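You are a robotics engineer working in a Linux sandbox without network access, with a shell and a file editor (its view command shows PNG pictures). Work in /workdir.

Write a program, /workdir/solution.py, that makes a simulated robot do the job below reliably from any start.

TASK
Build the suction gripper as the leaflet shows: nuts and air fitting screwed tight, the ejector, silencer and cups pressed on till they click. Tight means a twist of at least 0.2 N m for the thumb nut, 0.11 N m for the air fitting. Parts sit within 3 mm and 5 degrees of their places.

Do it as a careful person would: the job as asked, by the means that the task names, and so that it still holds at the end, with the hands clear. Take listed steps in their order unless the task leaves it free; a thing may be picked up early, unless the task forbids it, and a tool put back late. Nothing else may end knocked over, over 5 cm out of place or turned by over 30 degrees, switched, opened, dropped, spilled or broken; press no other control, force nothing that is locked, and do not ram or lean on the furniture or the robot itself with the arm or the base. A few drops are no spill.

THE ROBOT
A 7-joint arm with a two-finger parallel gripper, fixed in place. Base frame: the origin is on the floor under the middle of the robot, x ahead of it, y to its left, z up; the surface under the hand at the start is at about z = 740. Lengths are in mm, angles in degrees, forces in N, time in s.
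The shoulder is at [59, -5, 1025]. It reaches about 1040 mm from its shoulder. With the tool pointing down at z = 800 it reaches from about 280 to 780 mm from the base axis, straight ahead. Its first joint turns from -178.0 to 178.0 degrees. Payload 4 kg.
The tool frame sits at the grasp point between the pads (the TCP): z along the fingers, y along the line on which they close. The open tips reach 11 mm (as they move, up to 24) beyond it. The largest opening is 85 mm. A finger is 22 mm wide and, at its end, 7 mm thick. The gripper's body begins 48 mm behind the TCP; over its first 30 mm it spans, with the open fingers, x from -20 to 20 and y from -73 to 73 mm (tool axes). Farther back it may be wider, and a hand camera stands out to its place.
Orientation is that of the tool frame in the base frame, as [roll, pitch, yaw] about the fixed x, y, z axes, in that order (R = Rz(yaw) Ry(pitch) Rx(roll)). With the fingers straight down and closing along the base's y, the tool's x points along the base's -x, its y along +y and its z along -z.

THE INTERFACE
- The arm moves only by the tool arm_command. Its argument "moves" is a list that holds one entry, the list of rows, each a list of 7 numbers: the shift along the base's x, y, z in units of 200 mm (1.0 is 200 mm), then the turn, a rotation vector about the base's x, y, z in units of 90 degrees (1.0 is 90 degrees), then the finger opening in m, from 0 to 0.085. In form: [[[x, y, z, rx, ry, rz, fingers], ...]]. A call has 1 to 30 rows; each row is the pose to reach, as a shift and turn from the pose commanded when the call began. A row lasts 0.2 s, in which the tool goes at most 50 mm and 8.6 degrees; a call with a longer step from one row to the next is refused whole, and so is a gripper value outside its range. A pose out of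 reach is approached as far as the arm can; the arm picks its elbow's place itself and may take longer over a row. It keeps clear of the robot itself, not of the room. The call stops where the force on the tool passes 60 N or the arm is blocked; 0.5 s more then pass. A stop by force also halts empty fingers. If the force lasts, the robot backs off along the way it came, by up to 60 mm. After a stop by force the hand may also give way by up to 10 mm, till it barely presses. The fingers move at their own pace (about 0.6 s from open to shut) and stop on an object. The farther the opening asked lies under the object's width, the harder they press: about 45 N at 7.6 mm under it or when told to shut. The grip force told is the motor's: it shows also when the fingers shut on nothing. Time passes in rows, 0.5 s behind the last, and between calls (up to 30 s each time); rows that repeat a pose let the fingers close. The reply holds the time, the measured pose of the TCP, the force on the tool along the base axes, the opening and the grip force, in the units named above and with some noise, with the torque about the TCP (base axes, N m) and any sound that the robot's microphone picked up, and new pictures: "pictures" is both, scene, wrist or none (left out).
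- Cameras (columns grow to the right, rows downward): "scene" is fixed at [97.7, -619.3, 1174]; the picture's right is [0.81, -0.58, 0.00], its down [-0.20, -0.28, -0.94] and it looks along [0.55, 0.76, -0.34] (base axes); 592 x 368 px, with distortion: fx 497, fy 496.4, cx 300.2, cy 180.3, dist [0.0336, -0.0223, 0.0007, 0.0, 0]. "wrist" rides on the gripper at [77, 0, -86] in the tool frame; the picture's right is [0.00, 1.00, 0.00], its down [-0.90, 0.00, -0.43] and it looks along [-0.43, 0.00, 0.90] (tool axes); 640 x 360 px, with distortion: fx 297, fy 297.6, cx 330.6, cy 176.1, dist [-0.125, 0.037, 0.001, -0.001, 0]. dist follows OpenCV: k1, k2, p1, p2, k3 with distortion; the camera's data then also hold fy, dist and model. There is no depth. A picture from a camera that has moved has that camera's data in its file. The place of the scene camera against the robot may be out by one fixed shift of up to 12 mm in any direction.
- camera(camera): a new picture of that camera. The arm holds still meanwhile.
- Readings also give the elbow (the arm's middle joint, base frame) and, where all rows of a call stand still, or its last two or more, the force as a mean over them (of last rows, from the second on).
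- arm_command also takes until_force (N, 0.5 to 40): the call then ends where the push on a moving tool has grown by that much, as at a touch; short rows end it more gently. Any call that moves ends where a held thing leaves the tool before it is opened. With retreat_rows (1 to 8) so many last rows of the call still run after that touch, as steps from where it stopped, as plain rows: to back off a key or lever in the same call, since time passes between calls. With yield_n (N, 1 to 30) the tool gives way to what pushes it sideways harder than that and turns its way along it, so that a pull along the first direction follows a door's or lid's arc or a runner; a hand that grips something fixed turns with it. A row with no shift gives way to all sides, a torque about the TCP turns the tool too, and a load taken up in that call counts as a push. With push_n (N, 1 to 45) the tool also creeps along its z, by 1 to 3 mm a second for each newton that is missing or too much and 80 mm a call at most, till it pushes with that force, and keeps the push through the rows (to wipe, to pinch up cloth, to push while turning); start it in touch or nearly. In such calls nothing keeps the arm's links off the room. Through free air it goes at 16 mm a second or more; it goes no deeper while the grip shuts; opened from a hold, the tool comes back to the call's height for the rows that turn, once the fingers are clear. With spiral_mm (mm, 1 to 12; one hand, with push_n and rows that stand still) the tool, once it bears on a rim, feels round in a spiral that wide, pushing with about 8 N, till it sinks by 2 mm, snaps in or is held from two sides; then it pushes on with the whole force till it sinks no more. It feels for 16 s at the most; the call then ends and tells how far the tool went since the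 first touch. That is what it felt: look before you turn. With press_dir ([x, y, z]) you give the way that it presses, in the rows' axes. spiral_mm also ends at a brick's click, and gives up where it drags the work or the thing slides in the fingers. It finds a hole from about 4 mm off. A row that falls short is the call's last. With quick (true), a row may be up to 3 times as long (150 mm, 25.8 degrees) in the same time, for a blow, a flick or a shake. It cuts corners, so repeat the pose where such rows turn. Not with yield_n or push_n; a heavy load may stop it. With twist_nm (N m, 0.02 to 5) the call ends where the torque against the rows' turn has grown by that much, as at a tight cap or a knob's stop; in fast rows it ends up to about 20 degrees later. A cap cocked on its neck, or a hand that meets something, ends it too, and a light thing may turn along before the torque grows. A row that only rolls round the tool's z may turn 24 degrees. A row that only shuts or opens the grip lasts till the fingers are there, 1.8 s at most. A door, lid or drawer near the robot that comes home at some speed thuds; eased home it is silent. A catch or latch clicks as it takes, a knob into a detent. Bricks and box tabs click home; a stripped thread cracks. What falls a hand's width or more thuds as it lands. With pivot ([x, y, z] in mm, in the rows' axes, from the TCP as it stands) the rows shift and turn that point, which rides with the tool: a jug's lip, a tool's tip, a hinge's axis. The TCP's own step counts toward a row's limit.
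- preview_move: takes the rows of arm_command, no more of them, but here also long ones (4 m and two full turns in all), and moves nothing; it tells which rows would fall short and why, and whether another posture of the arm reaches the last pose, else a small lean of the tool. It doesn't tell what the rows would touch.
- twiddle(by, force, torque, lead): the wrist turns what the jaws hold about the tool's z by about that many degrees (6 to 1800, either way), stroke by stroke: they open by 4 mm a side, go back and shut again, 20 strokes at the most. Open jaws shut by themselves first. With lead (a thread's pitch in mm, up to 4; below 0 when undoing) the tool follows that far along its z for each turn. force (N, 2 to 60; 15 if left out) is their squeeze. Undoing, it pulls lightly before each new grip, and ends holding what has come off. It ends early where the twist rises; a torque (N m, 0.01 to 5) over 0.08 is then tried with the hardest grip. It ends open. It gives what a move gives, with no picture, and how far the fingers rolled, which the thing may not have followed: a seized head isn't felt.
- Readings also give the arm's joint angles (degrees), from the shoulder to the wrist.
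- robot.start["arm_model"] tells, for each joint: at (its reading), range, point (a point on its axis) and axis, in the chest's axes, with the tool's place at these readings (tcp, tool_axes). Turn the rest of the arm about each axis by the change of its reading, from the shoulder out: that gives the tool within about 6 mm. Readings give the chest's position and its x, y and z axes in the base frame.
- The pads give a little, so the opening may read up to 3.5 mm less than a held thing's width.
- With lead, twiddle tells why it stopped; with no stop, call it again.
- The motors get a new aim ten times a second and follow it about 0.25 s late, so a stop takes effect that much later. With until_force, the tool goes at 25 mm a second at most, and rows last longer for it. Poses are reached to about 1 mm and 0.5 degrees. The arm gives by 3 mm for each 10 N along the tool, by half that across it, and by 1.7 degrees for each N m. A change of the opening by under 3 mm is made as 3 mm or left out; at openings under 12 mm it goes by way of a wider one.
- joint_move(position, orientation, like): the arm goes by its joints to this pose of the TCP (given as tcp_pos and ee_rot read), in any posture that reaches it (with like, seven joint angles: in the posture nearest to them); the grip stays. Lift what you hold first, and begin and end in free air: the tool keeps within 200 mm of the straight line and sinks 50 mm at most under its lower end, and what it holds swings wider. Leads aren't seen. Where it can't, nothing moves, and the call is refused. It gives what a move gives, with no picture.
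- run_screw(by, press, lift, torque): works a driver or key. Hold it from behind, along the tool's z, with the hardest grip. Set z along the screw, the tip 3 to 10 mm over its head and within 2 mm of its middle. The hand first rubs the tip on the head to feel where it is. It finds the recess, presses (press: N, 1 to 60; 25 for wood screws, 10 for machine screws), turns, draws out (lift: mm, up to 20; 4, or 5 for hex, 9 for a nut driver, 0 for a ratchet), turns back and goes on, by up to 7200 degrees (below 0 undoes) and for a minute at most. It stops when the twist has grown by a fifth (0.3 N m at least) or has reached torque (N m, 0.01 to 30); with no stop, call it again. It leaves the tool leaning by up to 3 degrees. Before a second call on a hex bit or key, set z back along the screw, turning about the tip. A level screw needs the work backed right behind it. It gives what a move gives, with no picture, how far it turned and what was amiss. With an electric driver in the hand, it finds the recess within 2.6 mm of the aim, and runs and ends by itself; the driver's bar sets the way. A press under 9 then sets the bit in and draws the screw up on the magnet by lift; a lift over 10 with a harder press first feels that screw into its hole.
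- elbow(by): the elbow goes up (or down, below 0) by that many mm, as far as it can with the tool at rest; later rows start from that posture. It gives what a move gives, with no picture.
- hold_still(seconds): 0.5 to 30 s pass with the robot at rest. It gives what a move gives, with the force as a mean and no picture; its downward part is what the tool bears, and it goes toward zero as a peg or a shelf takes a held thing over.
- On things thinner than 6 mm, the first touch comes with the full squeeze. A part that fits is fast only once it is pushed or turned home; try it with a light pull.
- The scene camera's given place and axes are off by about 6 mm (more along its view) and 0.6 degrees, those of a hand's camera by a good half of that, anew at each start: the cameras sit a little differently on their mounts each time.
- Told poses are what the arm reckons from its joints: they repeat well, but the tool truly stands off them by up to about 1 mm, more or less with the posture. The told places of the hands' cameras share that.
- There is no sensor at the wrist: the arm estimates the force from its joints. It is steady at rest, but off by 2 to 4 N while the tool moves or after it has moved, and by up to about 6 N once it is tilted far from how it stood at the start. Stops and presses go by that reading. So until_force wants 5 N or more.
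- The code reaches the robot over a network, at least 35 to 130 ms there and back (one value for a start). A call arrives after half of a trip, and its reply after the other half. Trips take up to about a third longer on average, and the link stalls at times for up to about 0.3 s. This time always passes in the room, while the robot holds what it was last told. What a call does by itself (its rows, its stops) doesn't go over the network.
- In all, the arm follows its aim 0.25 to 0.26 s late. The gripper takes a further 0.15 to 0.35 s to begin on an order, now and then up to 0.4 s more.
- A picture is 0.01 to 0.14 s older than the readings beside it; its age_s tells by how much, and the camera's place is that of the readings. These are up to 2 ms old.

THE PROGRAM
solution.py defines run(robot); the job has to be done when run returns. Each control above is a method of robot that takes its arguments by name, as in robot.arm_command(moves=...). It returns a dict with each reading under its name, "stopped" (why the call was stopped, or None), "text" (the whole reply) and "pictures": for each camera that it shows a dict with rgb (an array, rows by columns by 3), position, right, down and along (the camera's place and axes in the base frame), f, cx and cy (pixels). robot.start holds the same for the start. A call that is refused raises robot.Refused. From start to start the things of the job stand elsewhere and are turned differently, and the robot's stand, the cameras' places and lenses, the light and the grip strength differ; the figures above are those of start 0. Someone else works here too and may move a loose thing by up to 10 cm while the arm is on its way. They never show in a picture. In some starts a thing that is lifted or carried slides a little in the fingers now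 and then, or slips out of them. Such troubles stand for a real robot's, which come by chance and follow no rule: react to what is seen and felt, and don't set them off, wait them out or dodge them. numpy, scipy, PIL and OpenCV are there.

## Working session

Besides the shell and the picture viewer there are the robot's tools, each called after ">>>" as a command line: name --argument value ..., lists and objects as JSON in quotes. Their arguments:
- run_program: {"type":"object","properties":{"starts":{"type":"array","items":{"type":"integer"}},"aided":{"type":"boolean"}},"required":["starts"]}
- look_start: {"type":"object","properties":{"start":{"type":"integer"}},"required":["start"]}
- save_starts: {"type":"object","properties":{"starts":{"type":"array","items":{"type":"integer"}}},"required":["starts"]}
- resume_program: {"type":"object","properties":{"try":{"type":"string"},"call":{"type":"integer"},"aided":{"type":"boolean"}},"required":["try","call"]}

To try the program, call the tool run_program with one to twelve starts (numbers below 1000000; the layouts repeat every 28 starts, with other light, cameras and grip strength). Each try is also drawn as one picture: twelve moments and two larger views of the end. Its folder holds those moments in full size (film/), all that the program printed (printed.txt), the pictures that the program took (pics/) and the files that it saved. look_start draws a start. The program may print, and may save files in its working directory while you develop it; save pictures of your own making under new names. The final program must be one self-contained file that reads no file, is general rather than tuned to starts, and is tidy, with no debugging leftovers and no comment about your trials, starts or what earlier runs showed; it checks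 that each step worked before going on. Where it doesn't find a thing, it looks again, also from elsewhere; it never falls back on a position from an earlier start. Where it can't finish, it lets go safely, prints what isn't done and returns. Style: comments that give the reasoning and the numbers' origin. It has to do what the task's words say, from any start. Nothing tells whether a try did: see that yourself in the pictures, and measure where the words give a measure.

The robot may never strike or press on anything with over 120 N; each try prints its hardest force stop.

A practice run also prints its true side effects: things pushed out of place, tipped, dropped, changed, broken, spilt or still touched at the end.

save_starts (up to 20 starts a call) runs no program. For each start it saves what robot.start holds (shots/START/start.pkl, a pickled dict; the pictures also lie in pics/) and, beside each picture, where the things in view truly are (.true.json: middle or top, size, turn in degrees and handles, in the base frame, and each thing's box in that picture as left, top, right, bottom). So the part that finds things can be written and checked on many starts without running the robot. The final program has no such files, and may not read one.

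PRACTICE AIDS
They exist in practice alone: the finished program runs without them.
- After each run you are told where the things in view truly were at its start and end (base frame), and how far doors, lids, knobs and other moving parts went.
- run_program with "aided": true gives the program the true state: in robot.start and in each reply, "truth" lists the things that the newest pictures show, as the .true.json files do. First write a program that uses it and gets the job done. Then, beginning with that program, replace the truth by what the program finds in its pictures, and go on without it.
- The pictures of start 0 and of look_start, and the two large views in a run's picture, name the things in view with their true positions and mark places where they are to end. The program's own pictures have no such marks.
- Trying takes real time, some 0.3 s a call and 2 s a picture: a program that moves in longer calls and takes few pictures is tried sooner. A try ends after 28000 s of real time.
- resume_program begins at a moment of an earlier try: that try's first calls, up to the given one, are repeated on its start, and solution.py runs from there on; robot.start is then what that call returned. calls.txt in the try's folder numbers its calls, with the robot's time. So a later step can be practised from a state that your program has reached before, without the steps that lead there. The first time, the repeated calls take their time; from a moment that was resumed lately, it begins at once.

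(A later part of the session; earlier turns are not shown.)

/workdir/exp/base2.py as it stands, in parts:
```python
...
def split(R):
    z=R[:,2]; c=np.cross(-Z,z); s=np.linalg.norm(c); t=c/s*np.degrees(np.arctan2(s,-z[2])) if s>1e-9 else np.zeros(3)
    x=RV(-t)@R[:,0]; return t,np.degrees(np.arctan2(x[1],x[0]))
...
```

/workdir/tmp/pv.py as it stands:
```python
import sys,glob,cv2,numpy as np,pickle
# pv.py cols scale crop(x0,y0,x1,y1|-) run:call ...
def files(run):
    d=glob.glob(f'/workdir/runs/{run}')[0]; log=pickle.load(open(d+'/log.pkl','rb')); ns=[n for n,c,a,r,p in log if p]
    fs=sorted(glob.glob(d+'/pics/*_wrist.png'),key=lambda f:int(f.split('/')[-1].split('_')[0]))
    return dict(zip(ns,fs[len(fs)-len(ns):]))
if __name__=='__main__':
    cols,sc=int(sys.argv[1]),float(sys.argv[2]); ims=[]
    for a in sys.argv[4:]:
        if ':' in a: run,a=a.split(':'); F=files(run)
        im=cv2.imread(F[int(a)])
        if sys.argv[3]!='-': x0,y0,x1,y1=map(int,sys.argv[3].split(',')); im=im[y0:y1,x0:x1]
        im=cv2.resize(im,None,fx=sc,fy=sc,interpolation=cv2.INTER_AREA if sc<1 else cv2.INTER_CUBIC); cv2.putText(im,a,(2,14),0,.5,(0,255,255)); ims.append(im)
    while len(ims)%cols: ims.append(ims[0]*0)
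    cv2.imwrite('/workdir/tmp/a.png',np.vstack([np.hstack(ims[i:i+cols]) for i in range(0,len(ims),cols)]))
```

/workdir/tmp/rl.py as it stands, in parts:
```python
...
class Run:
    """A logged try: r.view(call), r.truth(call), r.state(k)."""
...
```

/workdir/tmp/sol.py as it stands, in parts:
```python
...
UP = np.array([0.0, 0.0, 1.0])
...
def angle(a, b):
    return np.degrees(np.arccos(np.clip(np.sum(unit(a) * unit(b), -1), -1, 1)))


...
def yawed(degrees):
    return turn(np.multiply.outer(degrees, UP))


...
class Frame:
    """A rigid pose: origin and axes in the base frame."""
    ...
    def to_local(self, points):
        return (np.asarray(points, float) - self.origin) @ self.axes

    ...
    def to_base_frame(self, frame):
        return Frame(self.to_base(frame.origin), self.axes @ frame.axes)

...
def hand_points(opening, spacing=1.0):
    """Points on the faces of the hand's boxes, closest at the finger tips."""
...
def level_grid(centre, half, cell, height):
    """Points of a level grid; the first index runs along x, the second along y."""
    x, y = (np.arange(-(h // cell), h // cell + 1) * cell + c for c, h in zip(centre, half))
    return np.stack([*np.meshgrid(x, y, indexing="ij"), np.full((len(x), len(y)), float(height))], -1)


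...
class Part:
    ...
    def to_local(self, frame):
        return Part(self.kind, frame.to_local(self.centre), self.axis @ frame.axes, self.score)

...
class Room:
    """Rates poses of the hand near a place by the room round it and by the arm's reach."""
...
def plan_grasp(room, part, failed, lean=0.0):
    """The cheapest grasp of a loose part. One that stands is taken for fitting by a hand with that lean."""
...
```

```bash
cd /workdir && cat tmp/rl.py tmp/reg.py tmp/leaf2.py exp/dev.py build.sh dev.sh; ls runs | tail -50
```

```text
from lib import *
from pv import files
import json
_d=open('/workdir/exp/dev.py').read(); exec(_d[_d.index('def dump_state'):_d.index('def run(')])
class Run:
    """A logged try: r.view(call), r.truth(call), r.state(k)."""
    def __init__(s,name,state=None):
        s.dir=glob.glob(f'/workdir/runs/{name}')[0]; s.F=files(name); s.log={l[0]:l for l in pickle.load(open(s.dir+'/log.pkl','rb'))}
        ks=sorted(int(f.split('_')[-1][:-4]) for f in glob.glob(s.dir+'/state_*.pkl')); s.ks=ks; s.state(state or ks[0])
    def state(s,k):
        st=pickle.load(open(f'{s.dir}/state_{k}.pkl','rb'))[1]
        s.camera=Camera.__new__(Camera); s.camera.focal,s.camera.middle,s.camera.dist=st['lens']; s.bench=Bench(); load_state(s,st)
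        s.arm=Arm.__new__(Arm); s.arm.shoulder,s.arm.upper_arm,s.arm.forearm,s.arm.hand=st['geo']; s.arm.pos=np.array([500,0,900.]); s.arm.rot=hand_down(0.)
    def view(s,n):
        o=s.log[n][3]; return View(s.camera,cv2.imread(s.F[n])[:,:,::-1],tool_of(o),max(1,o['grip_width']))
    def truth(s,n,name=''): return [t for t in s.log[n][3].get('truth',[]) if name in t['name']]
import os
os.environ['OMP_NUM_THREADS']=os.environ['OPENBLAS_NUM_THREADS']='1'
from rl import *
import sol
from multiprocessing import Pool
cv2.setNumThreads(1)
O=dict(vars(sol)); exec(open('src_026/65_plan.py').read(),O)
def job(name):
    r=Run(name,1); b=r.bench; out=[]
    for p in b.loose:
        t0=time.time(); a=O['plan_grasp'](O['Room'](r.arm,b,p.centre,leave_out=(p,)),p,[]); t1=time.time()
        n=plan_grasp(Room(r.arm,b,p.centre,leave_out=(p,)),p,[]); t2=time.time()
        same=a is not None and n is not None and norm(a.pos-n.pos)<0.01 and np.abs(a.rot-n.rot).max()<1e-3 and a.width==n.width
        f=lambda g:None if g is None else (round(g.cost,1),int(g.purpose),float(g.width),round(float(angle(g.rot[:,2],-UP))),round(float(g.drop),1))
        out.append((name[-3:],p.kind.name,bool(p.stands),same,f(a),f(n),t1-t0,t2-t1))
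    return out
if __name__=='__main__':
    names=sorted(os.path.basename(d) for d in glob.glob('/workdir/runs/02[456]_*')); seen={}
    for n in names: seen[int(n.split('start')[1])%28]=n
    print(sorted(seen))
    with Pool(2) as P: res=sum(P.map(job,list(seen.values()),1),[])
    for x in res:
        if not x[3]: print(*x[:6])
    print(len(res),sum(x[3] for x in res),np.mean([x[6] for x in res]),np.mean([x[7] for x in res]))
import glob,cv2,numpy as np,sys,re
sift=cv2.SIFT_create(3000)
for d in sys.argv[1:]:
    d='/workdir/runs/'+d; F=sorted(glob.glob(d+'/film/*.png')); ga=cv2.imread(F[0],0); ka,da=sift.detectAndCompute(ga,None); out=[]
    for f in F[1:]:
        kb,db=sift.detectAndCompute(cv2.imread(f,0),None)
        M=[m for m,n in cv2.BFMatcher().knnMatch(da,db,k=2) if m.distance<0.7*n.distance]
        pa=np.array([ka[m.queryIdx].pt for m in M]); pb=np.array([kb[m.trainIdx].pt for m in M]); s=np.linalg.norm(pb-pa,axis=1)
        paper=cv2.blur(ga,(15,15))[pa[:,1].astype(int),pa[:,0].astype(int)]>np.percentile(ga,55)
        out.append(f"{f.split('_')[-1][:-4]}:{np.median(s[paper]):.1f}")
    print(d[14:],*out)
    try:
        t=0
        for l in open(d+'/log.txt'):
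            m=re.match(r' *#(\d+) t([\d.]+)',l)
            if m: t=m[2]; n=m[1]
            m=re.search(r'> take <.*c([\d.]+) d',l)
            if m and float(m[1])>16: print('   ',n,t,l.strip())
    except FileNotFoundError: pass


# ================================================================ development wrapper
real_run = run
import builtins, pickle, time, os, traceback, functools
np.set_printoptions(suppress=True, precision=1, linewidth=200, legacy='1.25')
DEV = dict(resume=None, first=0, last=99, skip=())
#CONFIG


def dump_state(b):
    be = b.bench
    P = lambda p: (p.kind.name, p.centre, p.axis, p.score)
    F = lambda f: None if f is None else (f.origin, f.axes)
    return dict(mount=F(b.camera.mount), neutral=b.camera.neutral, board=F(be.board.frame), manifold=F(be.manifold.frame), plate=F(be.plate.frame),
                loose=[P(p) for p in be.loose], seats=[SEATS.index(p) for p in be.mounted], clamped=be.clamped, clutter=be.clutter, bare=be.bare,
                lens=(b.camera.focal, b.camera.middle, b.camera.dist), geo=(b.arm.shoulder, b.arm.upper_arm, b.arm.forearm, b.arm.hand),
                extra={k: getattr(b, k) for k in getattr(b, 'KEEP', ()) if hasattr(b, k)})


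def load_state(b, s):
    be = b.bench
    P = lambda t: Part([k for k in KINDS if k.name == t[0]][0], *t[1:])
    b.camera.mount, b.camera.neutral = Frame(*s['mount']), s['neutral']
    be.board.frame, be.manifold.frame, be.plate.frame = Frame(*s['board']), Frame(*s['manifold']), Frame(*s['plate'])
    be.loose, be.mounted, be.clamped, be.clutter = [P(t) for t in s['loose']], [SEATS[k] for k in s.get('seats', [])], s['clamped'], s['clutter']
    be.bare = s.get('bare', False)
    be.follow_manifold()
    for k, v in s['extra'].items():
        setattr(b, k, v)


def brief(x):
    if isinstance(x, Part): return f"<{x.kind.name} {x.centre} ax{np.round(x.axis*100).astype(int)} s{x.score:.2f}>"
    if isinstance(x, Grasp): return f"<G{x.purpose} {x.pos} lean{angle(x.rot[:,2],-UP):.0f} yaw{lean_and_yaw(x.rot)[1]:.0f} w{x.width:.0f}/{x.opening:.0f} c{x.cost:.1f} d{x.drop:.1f}>"
    if isinstance(x, Kind): return x.name
    if isinstance(x, Seat): return f'{x.kind.name} {x.place}'
    if isinstance(x, np.ndarray): return str(x) if x.ndim == 1 and x.size < 8 else '.'
    if isinstance(x, (float, np.floating)): return f"{x:.2f}"
    if isinstance(x, (tuple, list)) and len(x) < 5: return '(' + ','.join(brief(y) for y in x) + ')'
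    if isinstance(x, (int, str, bool, np.bool_)) or x is None: return str(x)
    return '.'


def run(robot):
    out = open('log.txt', 'w', buffering=1); log = []; t0 = time.time(); n = [0]; depth = [0]; events = []
    def say(*a): builtins.print(' ' * depth[0] + ' '.join(map(str, a)), file=out)
    state = None
    if DEV['resume']:
        n[0], state = pickle.loads(DEV['resume'])
        robot.start.setdefault('arm_model', state['model']); robot.start['pictures'] = dict(wrist=state['picture'])
    start = robot.start
    plain = Arm.call
    def call(self, control, **a):
        n[0] += 1
        plain(self, control, **a); r = self.reply
        log.append((n[0], control, a, {k: v for k, v in r.items() if k != 'pictures'}, bool(r.get('pictures'))))
        known = ('time_s', 'tcp_pos', 'ee_rot', 'wrist_force', 'mean force', 'torque', 'grip_width', 'grasp_force', 'joint angles', 'elbow', 'chest', 'joints allow', 'truth', 'pictures', 'text', 'stopped')
        more = {k: v for k, v in r.items() if not k.startswith(known)}
        say(f"#{n[0]} t{r['time_s']}", control[:5], len(a['moves'][0]) if 'moves' in a else '', {k: v for k, v in a.items() if k not in ('moves', 'pictures')} or '',
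            self.pos, 'F', self.force, f"w{self.width} g{r['grasp_force']}", f"Tz{r['torque'][2]} yaw{r['ee_rot'][2]}" if control == 'twiddle' or 'twist_nm' in a else '', 'PIC' if r.get('pictures') else '', more or '', (r['stopped'] or '')[:150])
        return r
    Arm.call = call
    def trace(owner, name, args=True):
        f = owner[name] if isinstance(owner, dict) else getattr(owner, name)
        @functools.wraps(f)
        def g(*a, **k):
            if args: say('>', name, *[brief(x) for x in a if brief(x) != '.'])
            depth[0] += 1
            try:
                r = f(*a, **k)
            except (Mishap, Unfinished) as e:
                if not getattr(e, 'told', 0): say('!!', name, repr(e)); events.append(f"#{n[0]} {str(e)[-22:]}"); e.told = 1
                raise
            finally:
                depth[0] -= 1
            if brief(r) not in ('None', '.'): say('<', name, brief(r))
            return r
        owner.__setitem__(name, g) if isinstance(owner, dict) else setattr(owner, name, g)
    for name in TRACED: 
        if hasattr(Builder, name): trace(Builder, name)
    for name in ('plan_grasp', 'plan_put_down'): trace(globals(), name, False)
    fit = Slab.fit
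    def slab_fit(self, views, *a, **k):
        r = fit(self, views, *a, **k); say('slab', self.half, len(views), self.frame.origin, f"yaw{self.frame.yaw:.2f} tilt{angle(self.frame.axes[:,2],UP):.1f} share{r:.2f}"); return r
    Slab.fit = slab_fit
    find = Bench.find_parts
    def find_parts(self, views, centre, radius, *a, **k):
        t = time.time(); old = list(self.loose); got = find(self, views, centre, radius, *a, **k)
        say(f"found {time.time()-t:.0f}s", *[brief(p) for p in self.loose if p not in old], '| gone', *[p.kind.name for p in old if p not in self.loose]); return got
    Bench.find_parts = find_parts
    plain_next, plain_init, steps, B = Builder.next_step, Builder.__init__, [DEV['first']], []
    def init(self, robot):
        plain_init(self, robot); B.append(self)
        if state:
            load_state(self, state); self.arm.shoulder, self.arm.upper_arm, self.arm.forearm, self.arm.hand = state['geo']
    def next_step(self):
        step = plain_next(self)
        if self.bench.clutter is not None and not self.troubled:
            pickle.dump((n[0], dict(dump_state(self), model=start['arm_model'], picture={k: v for k, v in start['pictures']['wrist'].items() if k != 'rgb'})), open(f'state_{steps[0]}.pkl', 'wb'))
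        if step is None or len(self.bench.mounted) >= DEV['last']: return None
        say('=== STEP', steps[0], step[0].__name__, *map(brief, step[1:])); steps[0] += 1
        return step
    Builder.__init__, Builder.next_step = init, next_step
    showing = Part.showing
    def shown(self, view):
        r = showing(self, view); out.write(f' [{self.kind.name[:4]} {r:.2f}]'); return r
    Part.showing = shown
    globals()['print'] = lambda *a: (say('PRINT', *a), a[0].startswith('Mishap') or builtins.print(*a))
    try:
        real_run(robot)
    except Exception as e:
        say(traceback.format_exc()); builtins.print('CRASH', repr(e)[:200])
    finally:
        pickle.dump(log, open('log.pkl', 'wb'))
        builtins.print(f"seats {len(B[0].bench.mounted)} real {time.time()-t0:.0f}", '; '.join(events)[:300])


TRACED = ['inspect', 'choose', 'fetch', 'take', 'put_down', 'hover', 'enter', 'recover', 'survey', 'audit', 'screw', 'press', 'lay_plate', 'grip_handle', 'find_plate', 'in_the_way', 'calibrate']
#!/bin/sh
# build.sh [extra files]: solution.py = src/*.py + extras
cd /workdir && cat src/*.py "$@" > solution.py && python3 -m py_compile solution.py && wc -l solution.py
#!/bin/sh
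# dev.sh [first last [run]]: builds solution.py with the wrapper; with run, resumes at step `first` of runs/<run>
cd /workdir && python3 - "$@" <<'P'
import os,sys,glob,pickle,zlib,base64
a=sys.argv[1:]; cfg=''
if a: cfg=f"DEV.update(first={a[0]}, last={a[1]})\n"
if len(a)>2:
    raw=open(glob.glob(f'runs/{a[2]}*/state_{a[0]}.pkl')[0],'rb').read()
    cfg+=f"import zlib,base64\nDEV['resume']=zlib.decompress(base64.b64decode('{base64.b64encode(zlib.compress(raw)).decode()}'))\n"
    print('resume at call',pickle.loads(raw)[0])
open('solution.py','w').write(''.join(open(f).read() for f in sorted(glob.glob('src/*.py')))+open('exp/dev.py').read().replace('#CONFIG',cfg)+(open(os.environ['X']).read() if os.environ.get('X') else ''))
P
python3 -m py_compile solution.py
025_start196
025_start197
025_start199
025_start206
025_start207
025_start208
025_start209
025_start211
025_start213
025_start218
025_start220
025_start223
026_start148
026_start207
026_start208
026_start226
026_start228
026_start229
026_start233
026_start238
026_start243
026_start244
026_start245
026_start247
027_start255
027_start256
027_start258
027_start259
027_start264
027_start267
027_start268
027_start270
027_start271
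027_start273
027_start277
027_start278
028_start280
028_start281
028_start282
028_start285
028_start288
028_start289
028_start290
028_start291
028_start292
028_start295
028_start323
028_start351
029_start288
030_start288
```

```bash
cd /workdir && cat tmp/lib.py | head -30; cat tmp/tri.py; cat > tmp/cm.py <<'E'
from rl import *
names=sorted(os.path.basename(d) for d in glob.glob('/workdir/runs/02[456]_*')); seen={}
for n in names: seen[int(n.split('start')[1])%28]=n
tiles=[]
for L in sorted(seen):
    r=Run(seen[L],1); b=r.bench
    im=cv2.applyColorMap((b.clutter*1.3).astype(np.uint8),cv2.COLORMAP_VIRIDIS)
    h=b.board.half
    c=np.array(b.clutter.shape[::-1])//2
    cv2.rectangle(im,tuple((c-h[::-1]/3).astype(int)),tuple((c+h[::-1]/3).astype(int)),(255,255,255),1)
    for p in b.loose:
        q=b.board.frame.to_local(p.centre); cv2.circle(im,tuple((c+q[1::-1]/3).astype(int)),2,(0,0,255),-1)
    im=np.ascontiguousarray(im[::-1,::-1]); cv2.putText(im,str(L),(5,270),0,0.8,(255,255,255),2); tiles.append(im)
while len(tiles)%5: tiles.append(0*tiles[0])
cv2.imwrite('a.png',np.vstack([np.hstack(tiles[i:i+5]) for i in range(0,len(tiles),5)]))
E
cd tmp && python3 cm.py
```

```text
import sys,glob,pickle,os,time
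os.system("rm -f /workdir/tmp/a.png")
src=''.join(open(f).read() for f in sorted(glob.glob('/workdir/src/*.py')))
open('/workdir/tmp/sol.py','w').write(src)
from sol import *
np.set_printoptions(suppress=True,precision=2,linewidth=200,legacy='1.25')
def tool_of(o): return Frame(o['tcp_pos'],Rotation.from_euler('xyz',o['ee_rot'],degrees=True).as_matrix())
def load_log(path):
    log=pickle.load(open(glob.glob(f'/workdir/runs/{path}/log.pkl')[0],'rb'))
    st=log[0][1]; cam=Camera(st['pictures']['wrist'],tool_of(st)); V=[]; truth={}
    for tag,o in log:
        if 'wrist' in o.get('pictures',{}):
            v=View(cam,o['pictures']['wrist']['rgb'],tool_of(o),max(1,o['grip_width'])); v.tag=tag; v.truth=o.get('truth') or []; V.append(v)
            for th in v.truth:
                k=[k for k in truth if k[0]==th['name'] and norm(np.array(k[1])-th['centre'])<8]
                if k: del truth[k[0]]
                truth[(th['name'],tuple(th['centre']))]=th
    return log,V,cam,list(truth.values())
def show(ims,cols,sc=1,out='/workdir/tmp/a.png'):
    ims=[cv2.resize(np.ascontiguousarray(i),None,fx=sc,fy=sc,interpolation=cv2.INTER_AREA if sc<1 else cv2.INTER_CUBIC) for i in ims]
    h=max(i.shape[0] for i in ims); w=max(i.shape[1] for i in ims)
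    ims=[cv2.copyMakeBorder(i,0,h-i.shape[0],0,w-i.shape[1],0) for i in ims]
    while len(ims)%cols: ims.append(ims[0]*0)
    cv2.imwrite(out,np.vstack([np.hstack(ims[i:i+cols]) for i in range(0,len(ims),cols)])[:,:,::-1])
KN={'bronze filter':'FILTER','cup stem':'STEM','thumb nut':'NUT','air fitting':'FITTING','ejector cartridge':'EJECTOR','silencer':'SILENCER','suction cup':'CUP'}
def kind_of(t): return globals().get(KN.get(t['name'],''))
def crop(v,part,size=200,half=40,txt='',maps=False,dots=True):
    c=part.centre; p=v.project(c); s=size/2/(297/v.eye.to_local(c)[2]*half)
    A=np.array([[s,0,size/2-p[0]*s],[0,s,size/2-p[1]*s]])
    im=cv2.warpAffine(v.rgb if not maps else np.dstack([(v.maps(part.kind.colour)[...,0]*255).astype('u1')]*3),A,(size,size),flags=cv2.INTER_CUBIC)
from rl import *
sift=cv2.SIFT_create(1500)
for name in sys.argv[1:]:
    r=Run(name,1); F=r.bench.board.frame; n1=pickle.load(open(r.dir+'/state_1.pkl','rb'))[0]
    V=[r.view(n) for n in r.F if n<=n1]; V=[v for v in V if v.sees(F.to_base([[260,y,60] for y in (-100,0,100)])).any()]
    K=[sift.detectAndCompute(cv2.resize(v.grey.astype('u1'),None,fx=2,fy=2,interpolation=cv2.INTER_CUBIC),None) for v in V]; P=[]
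    for i in range(len(V)):
        for j in range(i):
            if norm(V[i].eye.origin-V[j].eye.origin)<80: continue
            M=[m for m,n in cv2.BFMatcher().knnMatch(K[i][1],K[j][1],k=2) if m.distance<0.7*n.distance]
            if not M: continue
            a=V[i].camera.rays(np.array([K[i][0][m.queryIdx].pt for m in M])/2-.5)@V[i].eye.axes.T; b=V[j].camera.rays(np.array([K[j][0][m.trainIdx].pt for m in M])/2-.5)@V[j].eye.axes.T
            for u,w in zip(a,b):
                t=np.linalg.lstsq(np.column_stack([u,-w]),V[j].eye.origin-V[i].eye.origin,rcond=None)[0]; p,q=V[i].eye.origin+t[0]*u,V[j].eye.origin+t[1]*w
                if norm(p-q)<1.5 and t.min()>80: P.append(F.to_local((p+q)/2)+[0,0,10])
    P=np.array(P); P=P[(P[:,0]>180)&(P[:,0]<420)&(P[:,2]>8)&(P[:,2]<300)&(np.abs(P[:,1])<330)]
    rng=np.random.default_rng(0); best=None; A=np.column_stack([np.ones(len(P)),P[:,1:]])
    for _ in range(500):
        k=rng.choice(len(P),3,False); c=np.linalg.lstsq(A[k],P[k,0],rcond=None)[0]; m=np.abs(A@c-P[:,0])<2
        if best is None or m.sum()>best.sum(): best=m
    c=np.linalg.lstsq(A[best],P[best,0],rcond=None)[0]; C=r.bench.clutter; g=level_grid((0,0),(420,540),3,0)
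    y0=np.median(P[best,1]); col=np.argmin(np.abs(g[0,:,1]-y0)); foot=g[(C[:,col]>0)&(g[:,0,0]>165),0,0].min()
    print(name,best.sum(),len(P),'foot %.1f mapped %.1f yaw %.1f lean %.1f'%(c[0]+c[1]*y0,foot,np.degrees(np.arctan(c[1])),np.degrees(np.arctan(c[2]))),'y',P[best,1].min().round(),P[best,1].max().round(),'z',P[best,2].max().round())
```

View /workdir/tmp/a.png

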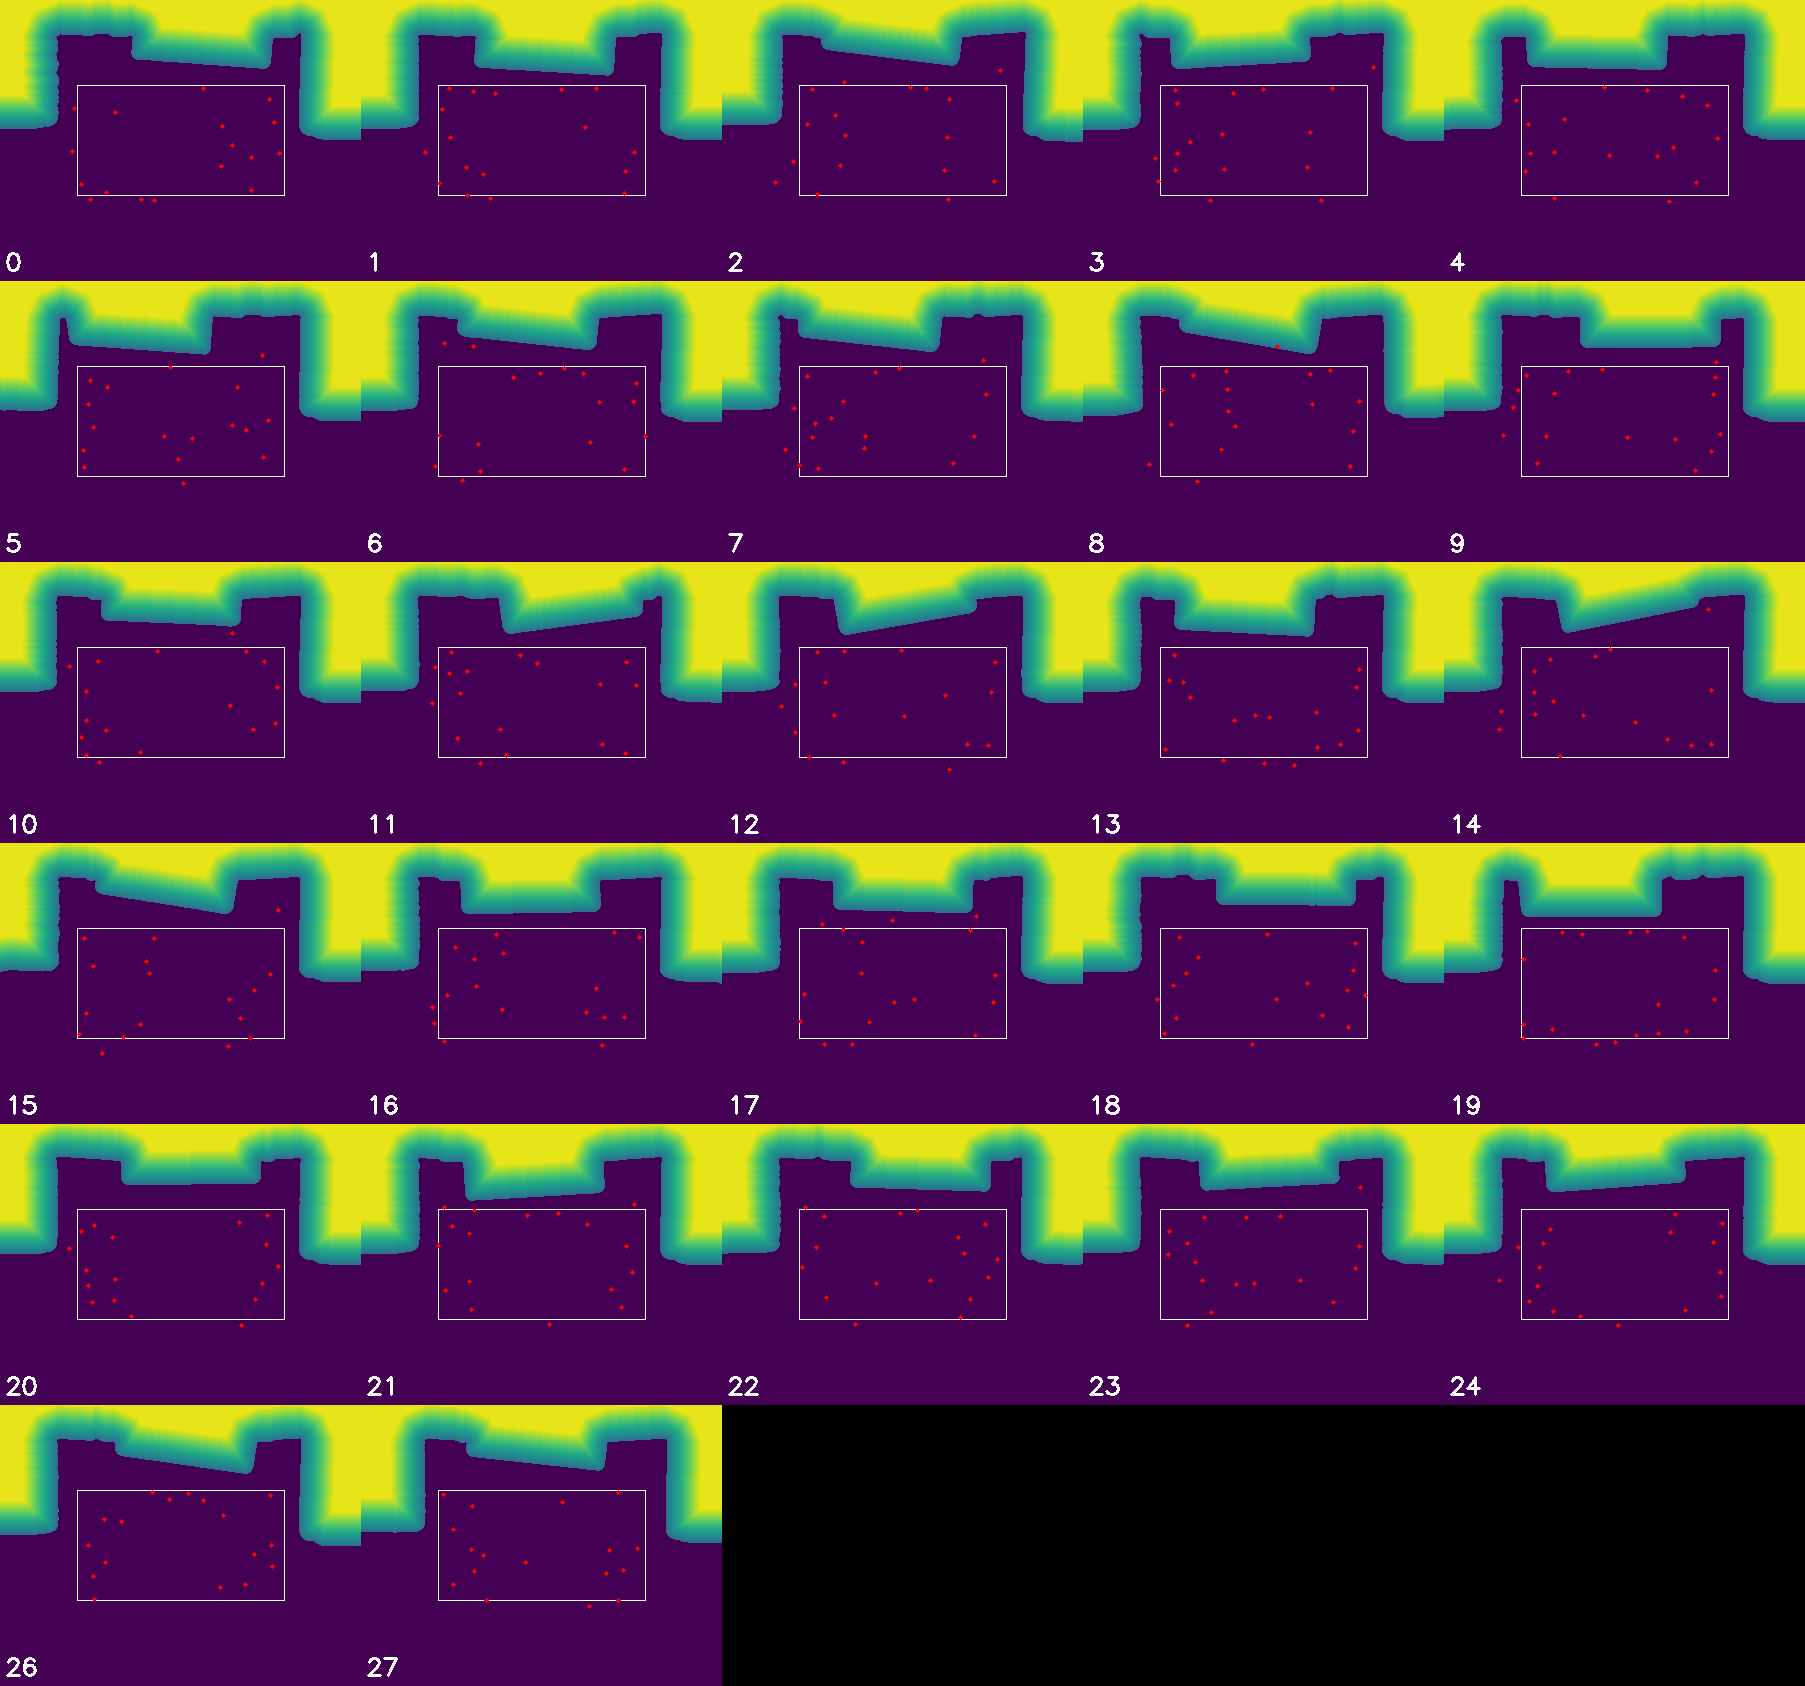

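```bash
cd /workdir/tmp && cat > lf1.py <<'E'
import os
os.environ['OMP_NUM_THREADS']=os.environ['OPENBLAS_NUM_THREADS']='1'
from rl import *
from multiprocessing import Pool
cv2.setNumThreads(1)
def foot_of(b):
    grid=level_grid((0,0),(420,540),3,-10); taken=b.clutter>0
    behind=taken&(grid[...,0]>b.board.half[0])
    cols=np.abs(grid[0,:,1])<b.board.half[1]+25
    edge=grid[behind.argmax(0),np.arange(grid.shape[1])][cols]
    near=edge[np.argsort(edge[:,0])[:100]]
    line=np.polyfit(near[:,1],near[:,0],1)
    on=edge[np.abs(np.polyval(line,edge[:,1])-edge[:,0])<6]
    return b.board.frame.to_base_frame(Frame(on.mean(0)-[5,0,0],yawed(-np.degrees(np.arctan(line[0]))))),np.ptp(on[:,1]),len(on),np.std(np.polyval(line,near[:,1])-near[:,0])
def clearance(F,P):
    q=F.to_local(P); m=(np.abs(q[:,1])<212)&(q[:,2]<270)
    return np.min((q[m,2]/1.75-q[m,0])*0.868) if m.any() else 99
def job(name):
    r=Run(name,1); b=r.bench; F,w,n,sd=foot_of(b); out=[f"{int(name.split('start')[1])%28} {b.board.frame.to_local(F.origin)} yaw{F.yaw-b.board.frame.yaw:.1f} w{w:.0f} n{n} sd{sd:.1f}"]
    for p in b.loose:
        if b.board.frame.to_local(p.centre)[0]<80: continue
        g=plan_grasp(Room(r.arm,b,p.centre,leave_out=(p,)),p,[])
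        c=clearance(F,g.pos+hand_points(g.opening)@g.rot.T)
        if c<15: out.append(f"    {p.kind.name} {F.to_local(p.centre)} cost{g.cost:.1f} pur{g.purpose} w{g.width} lean{angle(g.rot[:,2],-UP):.0f} clear{c:.1f}")
    return out
if __name__=='__main__':
    names=sorted(os.path.basename(d) for d in glob.glob('/workdir/runs/0[12]*_*') if os.path.exists(d+'/state_1.pkl') and os.path.exists(d+'/log.pkl') and os.path.basename(d)>='020'); seen={}
    for n in names: seen[int(n.split('start')[1])%28]=n
    print([seen[k] for k in sorted(seen)])
    with Pool(2) as P:
        for o in P.imap(job,[seen[k] for k in sorted(seen)]): print('\n'.join(o))
E
time python3 lf1.py
```

```text
['025_start196', '025_start197', '026_start226', '025_start199', '026_start228', '026_start229', '024_start174', '024_start203', '029_start288', '026_start233', '025_start206', '026_start207', '026_start208', '025_start209', '026_start238', '025_start211', '024_start184', '025_start213', '024_start186', '026_start243', '026_start244', '026_start245', '025_start218', '026_start247', '025_start220', '021_start137', '024_start194', '025_start223']
0 [225.38 -61.5  -10.  ] yaw-3.8 w405 n136 sd2.1
1 [203.04  -7.5  -10.  ] yaw-3.2 w405 n136 sd1.9
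    cup [ -37.23 -157.03   25.  ] cost5.7 pur0 w31.527078820196635 lean0 clear10.1
2 [243.82  36.   -10.  ] yaw-6.5 w396 n133 sd3.1
3 [221.73  66.   -10.  ] yaw3.0 w402 n135 sd1.6
4 [212.14  82.5  -10.  ] yaw-1.1 w399 n134 sd0.9
5 [211.24 120.   -10.  ] yaw-3.8 w408 n137 sd1.9
6 [230.32  40.5  -10.  ] yaw-5.5 w393 n132 sd2.9
    stem [-19.58 164.34  12.6 ] cost26.2 pur2 w12.0 lean22 clear10.8
7 [225.85 100.5  -10.  ] yaw-5.6 w405 n136 sd3.2
8 [229.69  42.02 -10.  ] yaw-8.6 w393 n131 sd4.7
9 [217.59 -75.   -10.  ] yaw-0.0 w396 n133 sd0.0
    cup [ -39.85 -199.9    14.94] cost3.1 pur0 w31.527078820196635 lean0 clear2.6
10 [233.8  30.  -10. ] yaw-2.4 w402 n135 sd1.7
    ejector [ -17.92 -185.12   10.82] cost34.6 pur1 w22.0 lean24 clear0.6
11 [227.44 -93.   -10.  ] yaw7.0 w402 n135 sd3.2
12 [230.51 -12.   -10.  ] yaw8.7 w390 n131 sd5.2
    thumb nut [-47.28 198.12  17.  ] cost1.4 pur0 w27.6 lean0 clear11.6
13 [204.27  57.   -10.  ] yaw-2.7 w402 n135 sd1.9
14 [241.28  -9.28 -10.  ] yaw10.0 w390 n129 sd6.1
15 [233.76  45.   -10.  ] yaw-8.0 w390 n131 sd5.1
16 [207.57  31.5  -10.  ] yaw0.8 w399 n134 sd0.9
17 [212.49  -0.   -10.  ] yaw-1.4 w402 n135 sd1.2
    cup [ -46.36 -204.74   25.  ] cost0.5 pur0 w31.527078820196635 lean0 clear13.1
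    ejector [-23.29  31.43  10.92] cost40.8 pur2 w22.0 lean18 clear0.3
    silencer [  -4.36 -220.64   11.65] cost30.9 pur1 w23.0 lean33 clear-4.8
18 [231.2 -66.  -10. ] yaw-0.8 w402 n135 sd0.9
19 [196.09  99.   -10.  ] yaw0.0 w402 n135 sd0.0
20 [236.64 -33.   -10.  ] yaw0.7 w402 n135 sd0.8
21 [199.04  21.   -10.  ] yaw3.0 w402 n135 sd2.0
22 [221.34 -54.   -10.  ] yaw-1.5 w408 n137 sd1.3
23 [228.71 -19.5  -10.  ] yaw2.7 w405 n136 sd1.9
24 [227.12  25.5  -10.  ] yaw3.7 w399 n134 sd2.3
25 [206.99  64.5  -10.  ] yaw-3.4 w405 n136 sd1.8
    air fitting [ -10.73 -185.37   10.83] cost46.2 pur1 w21.0 lean32 clear-12.5
26 [237.18 -15.   -10.  ] yaw-7.1 w390 n131 sd5.1
27 [241.29  16.5  -10.  ] yaw-5.8 w399 n134 sd2.1
real	0m41.463s
user	1m18.939s
sys	0m1.404s
```

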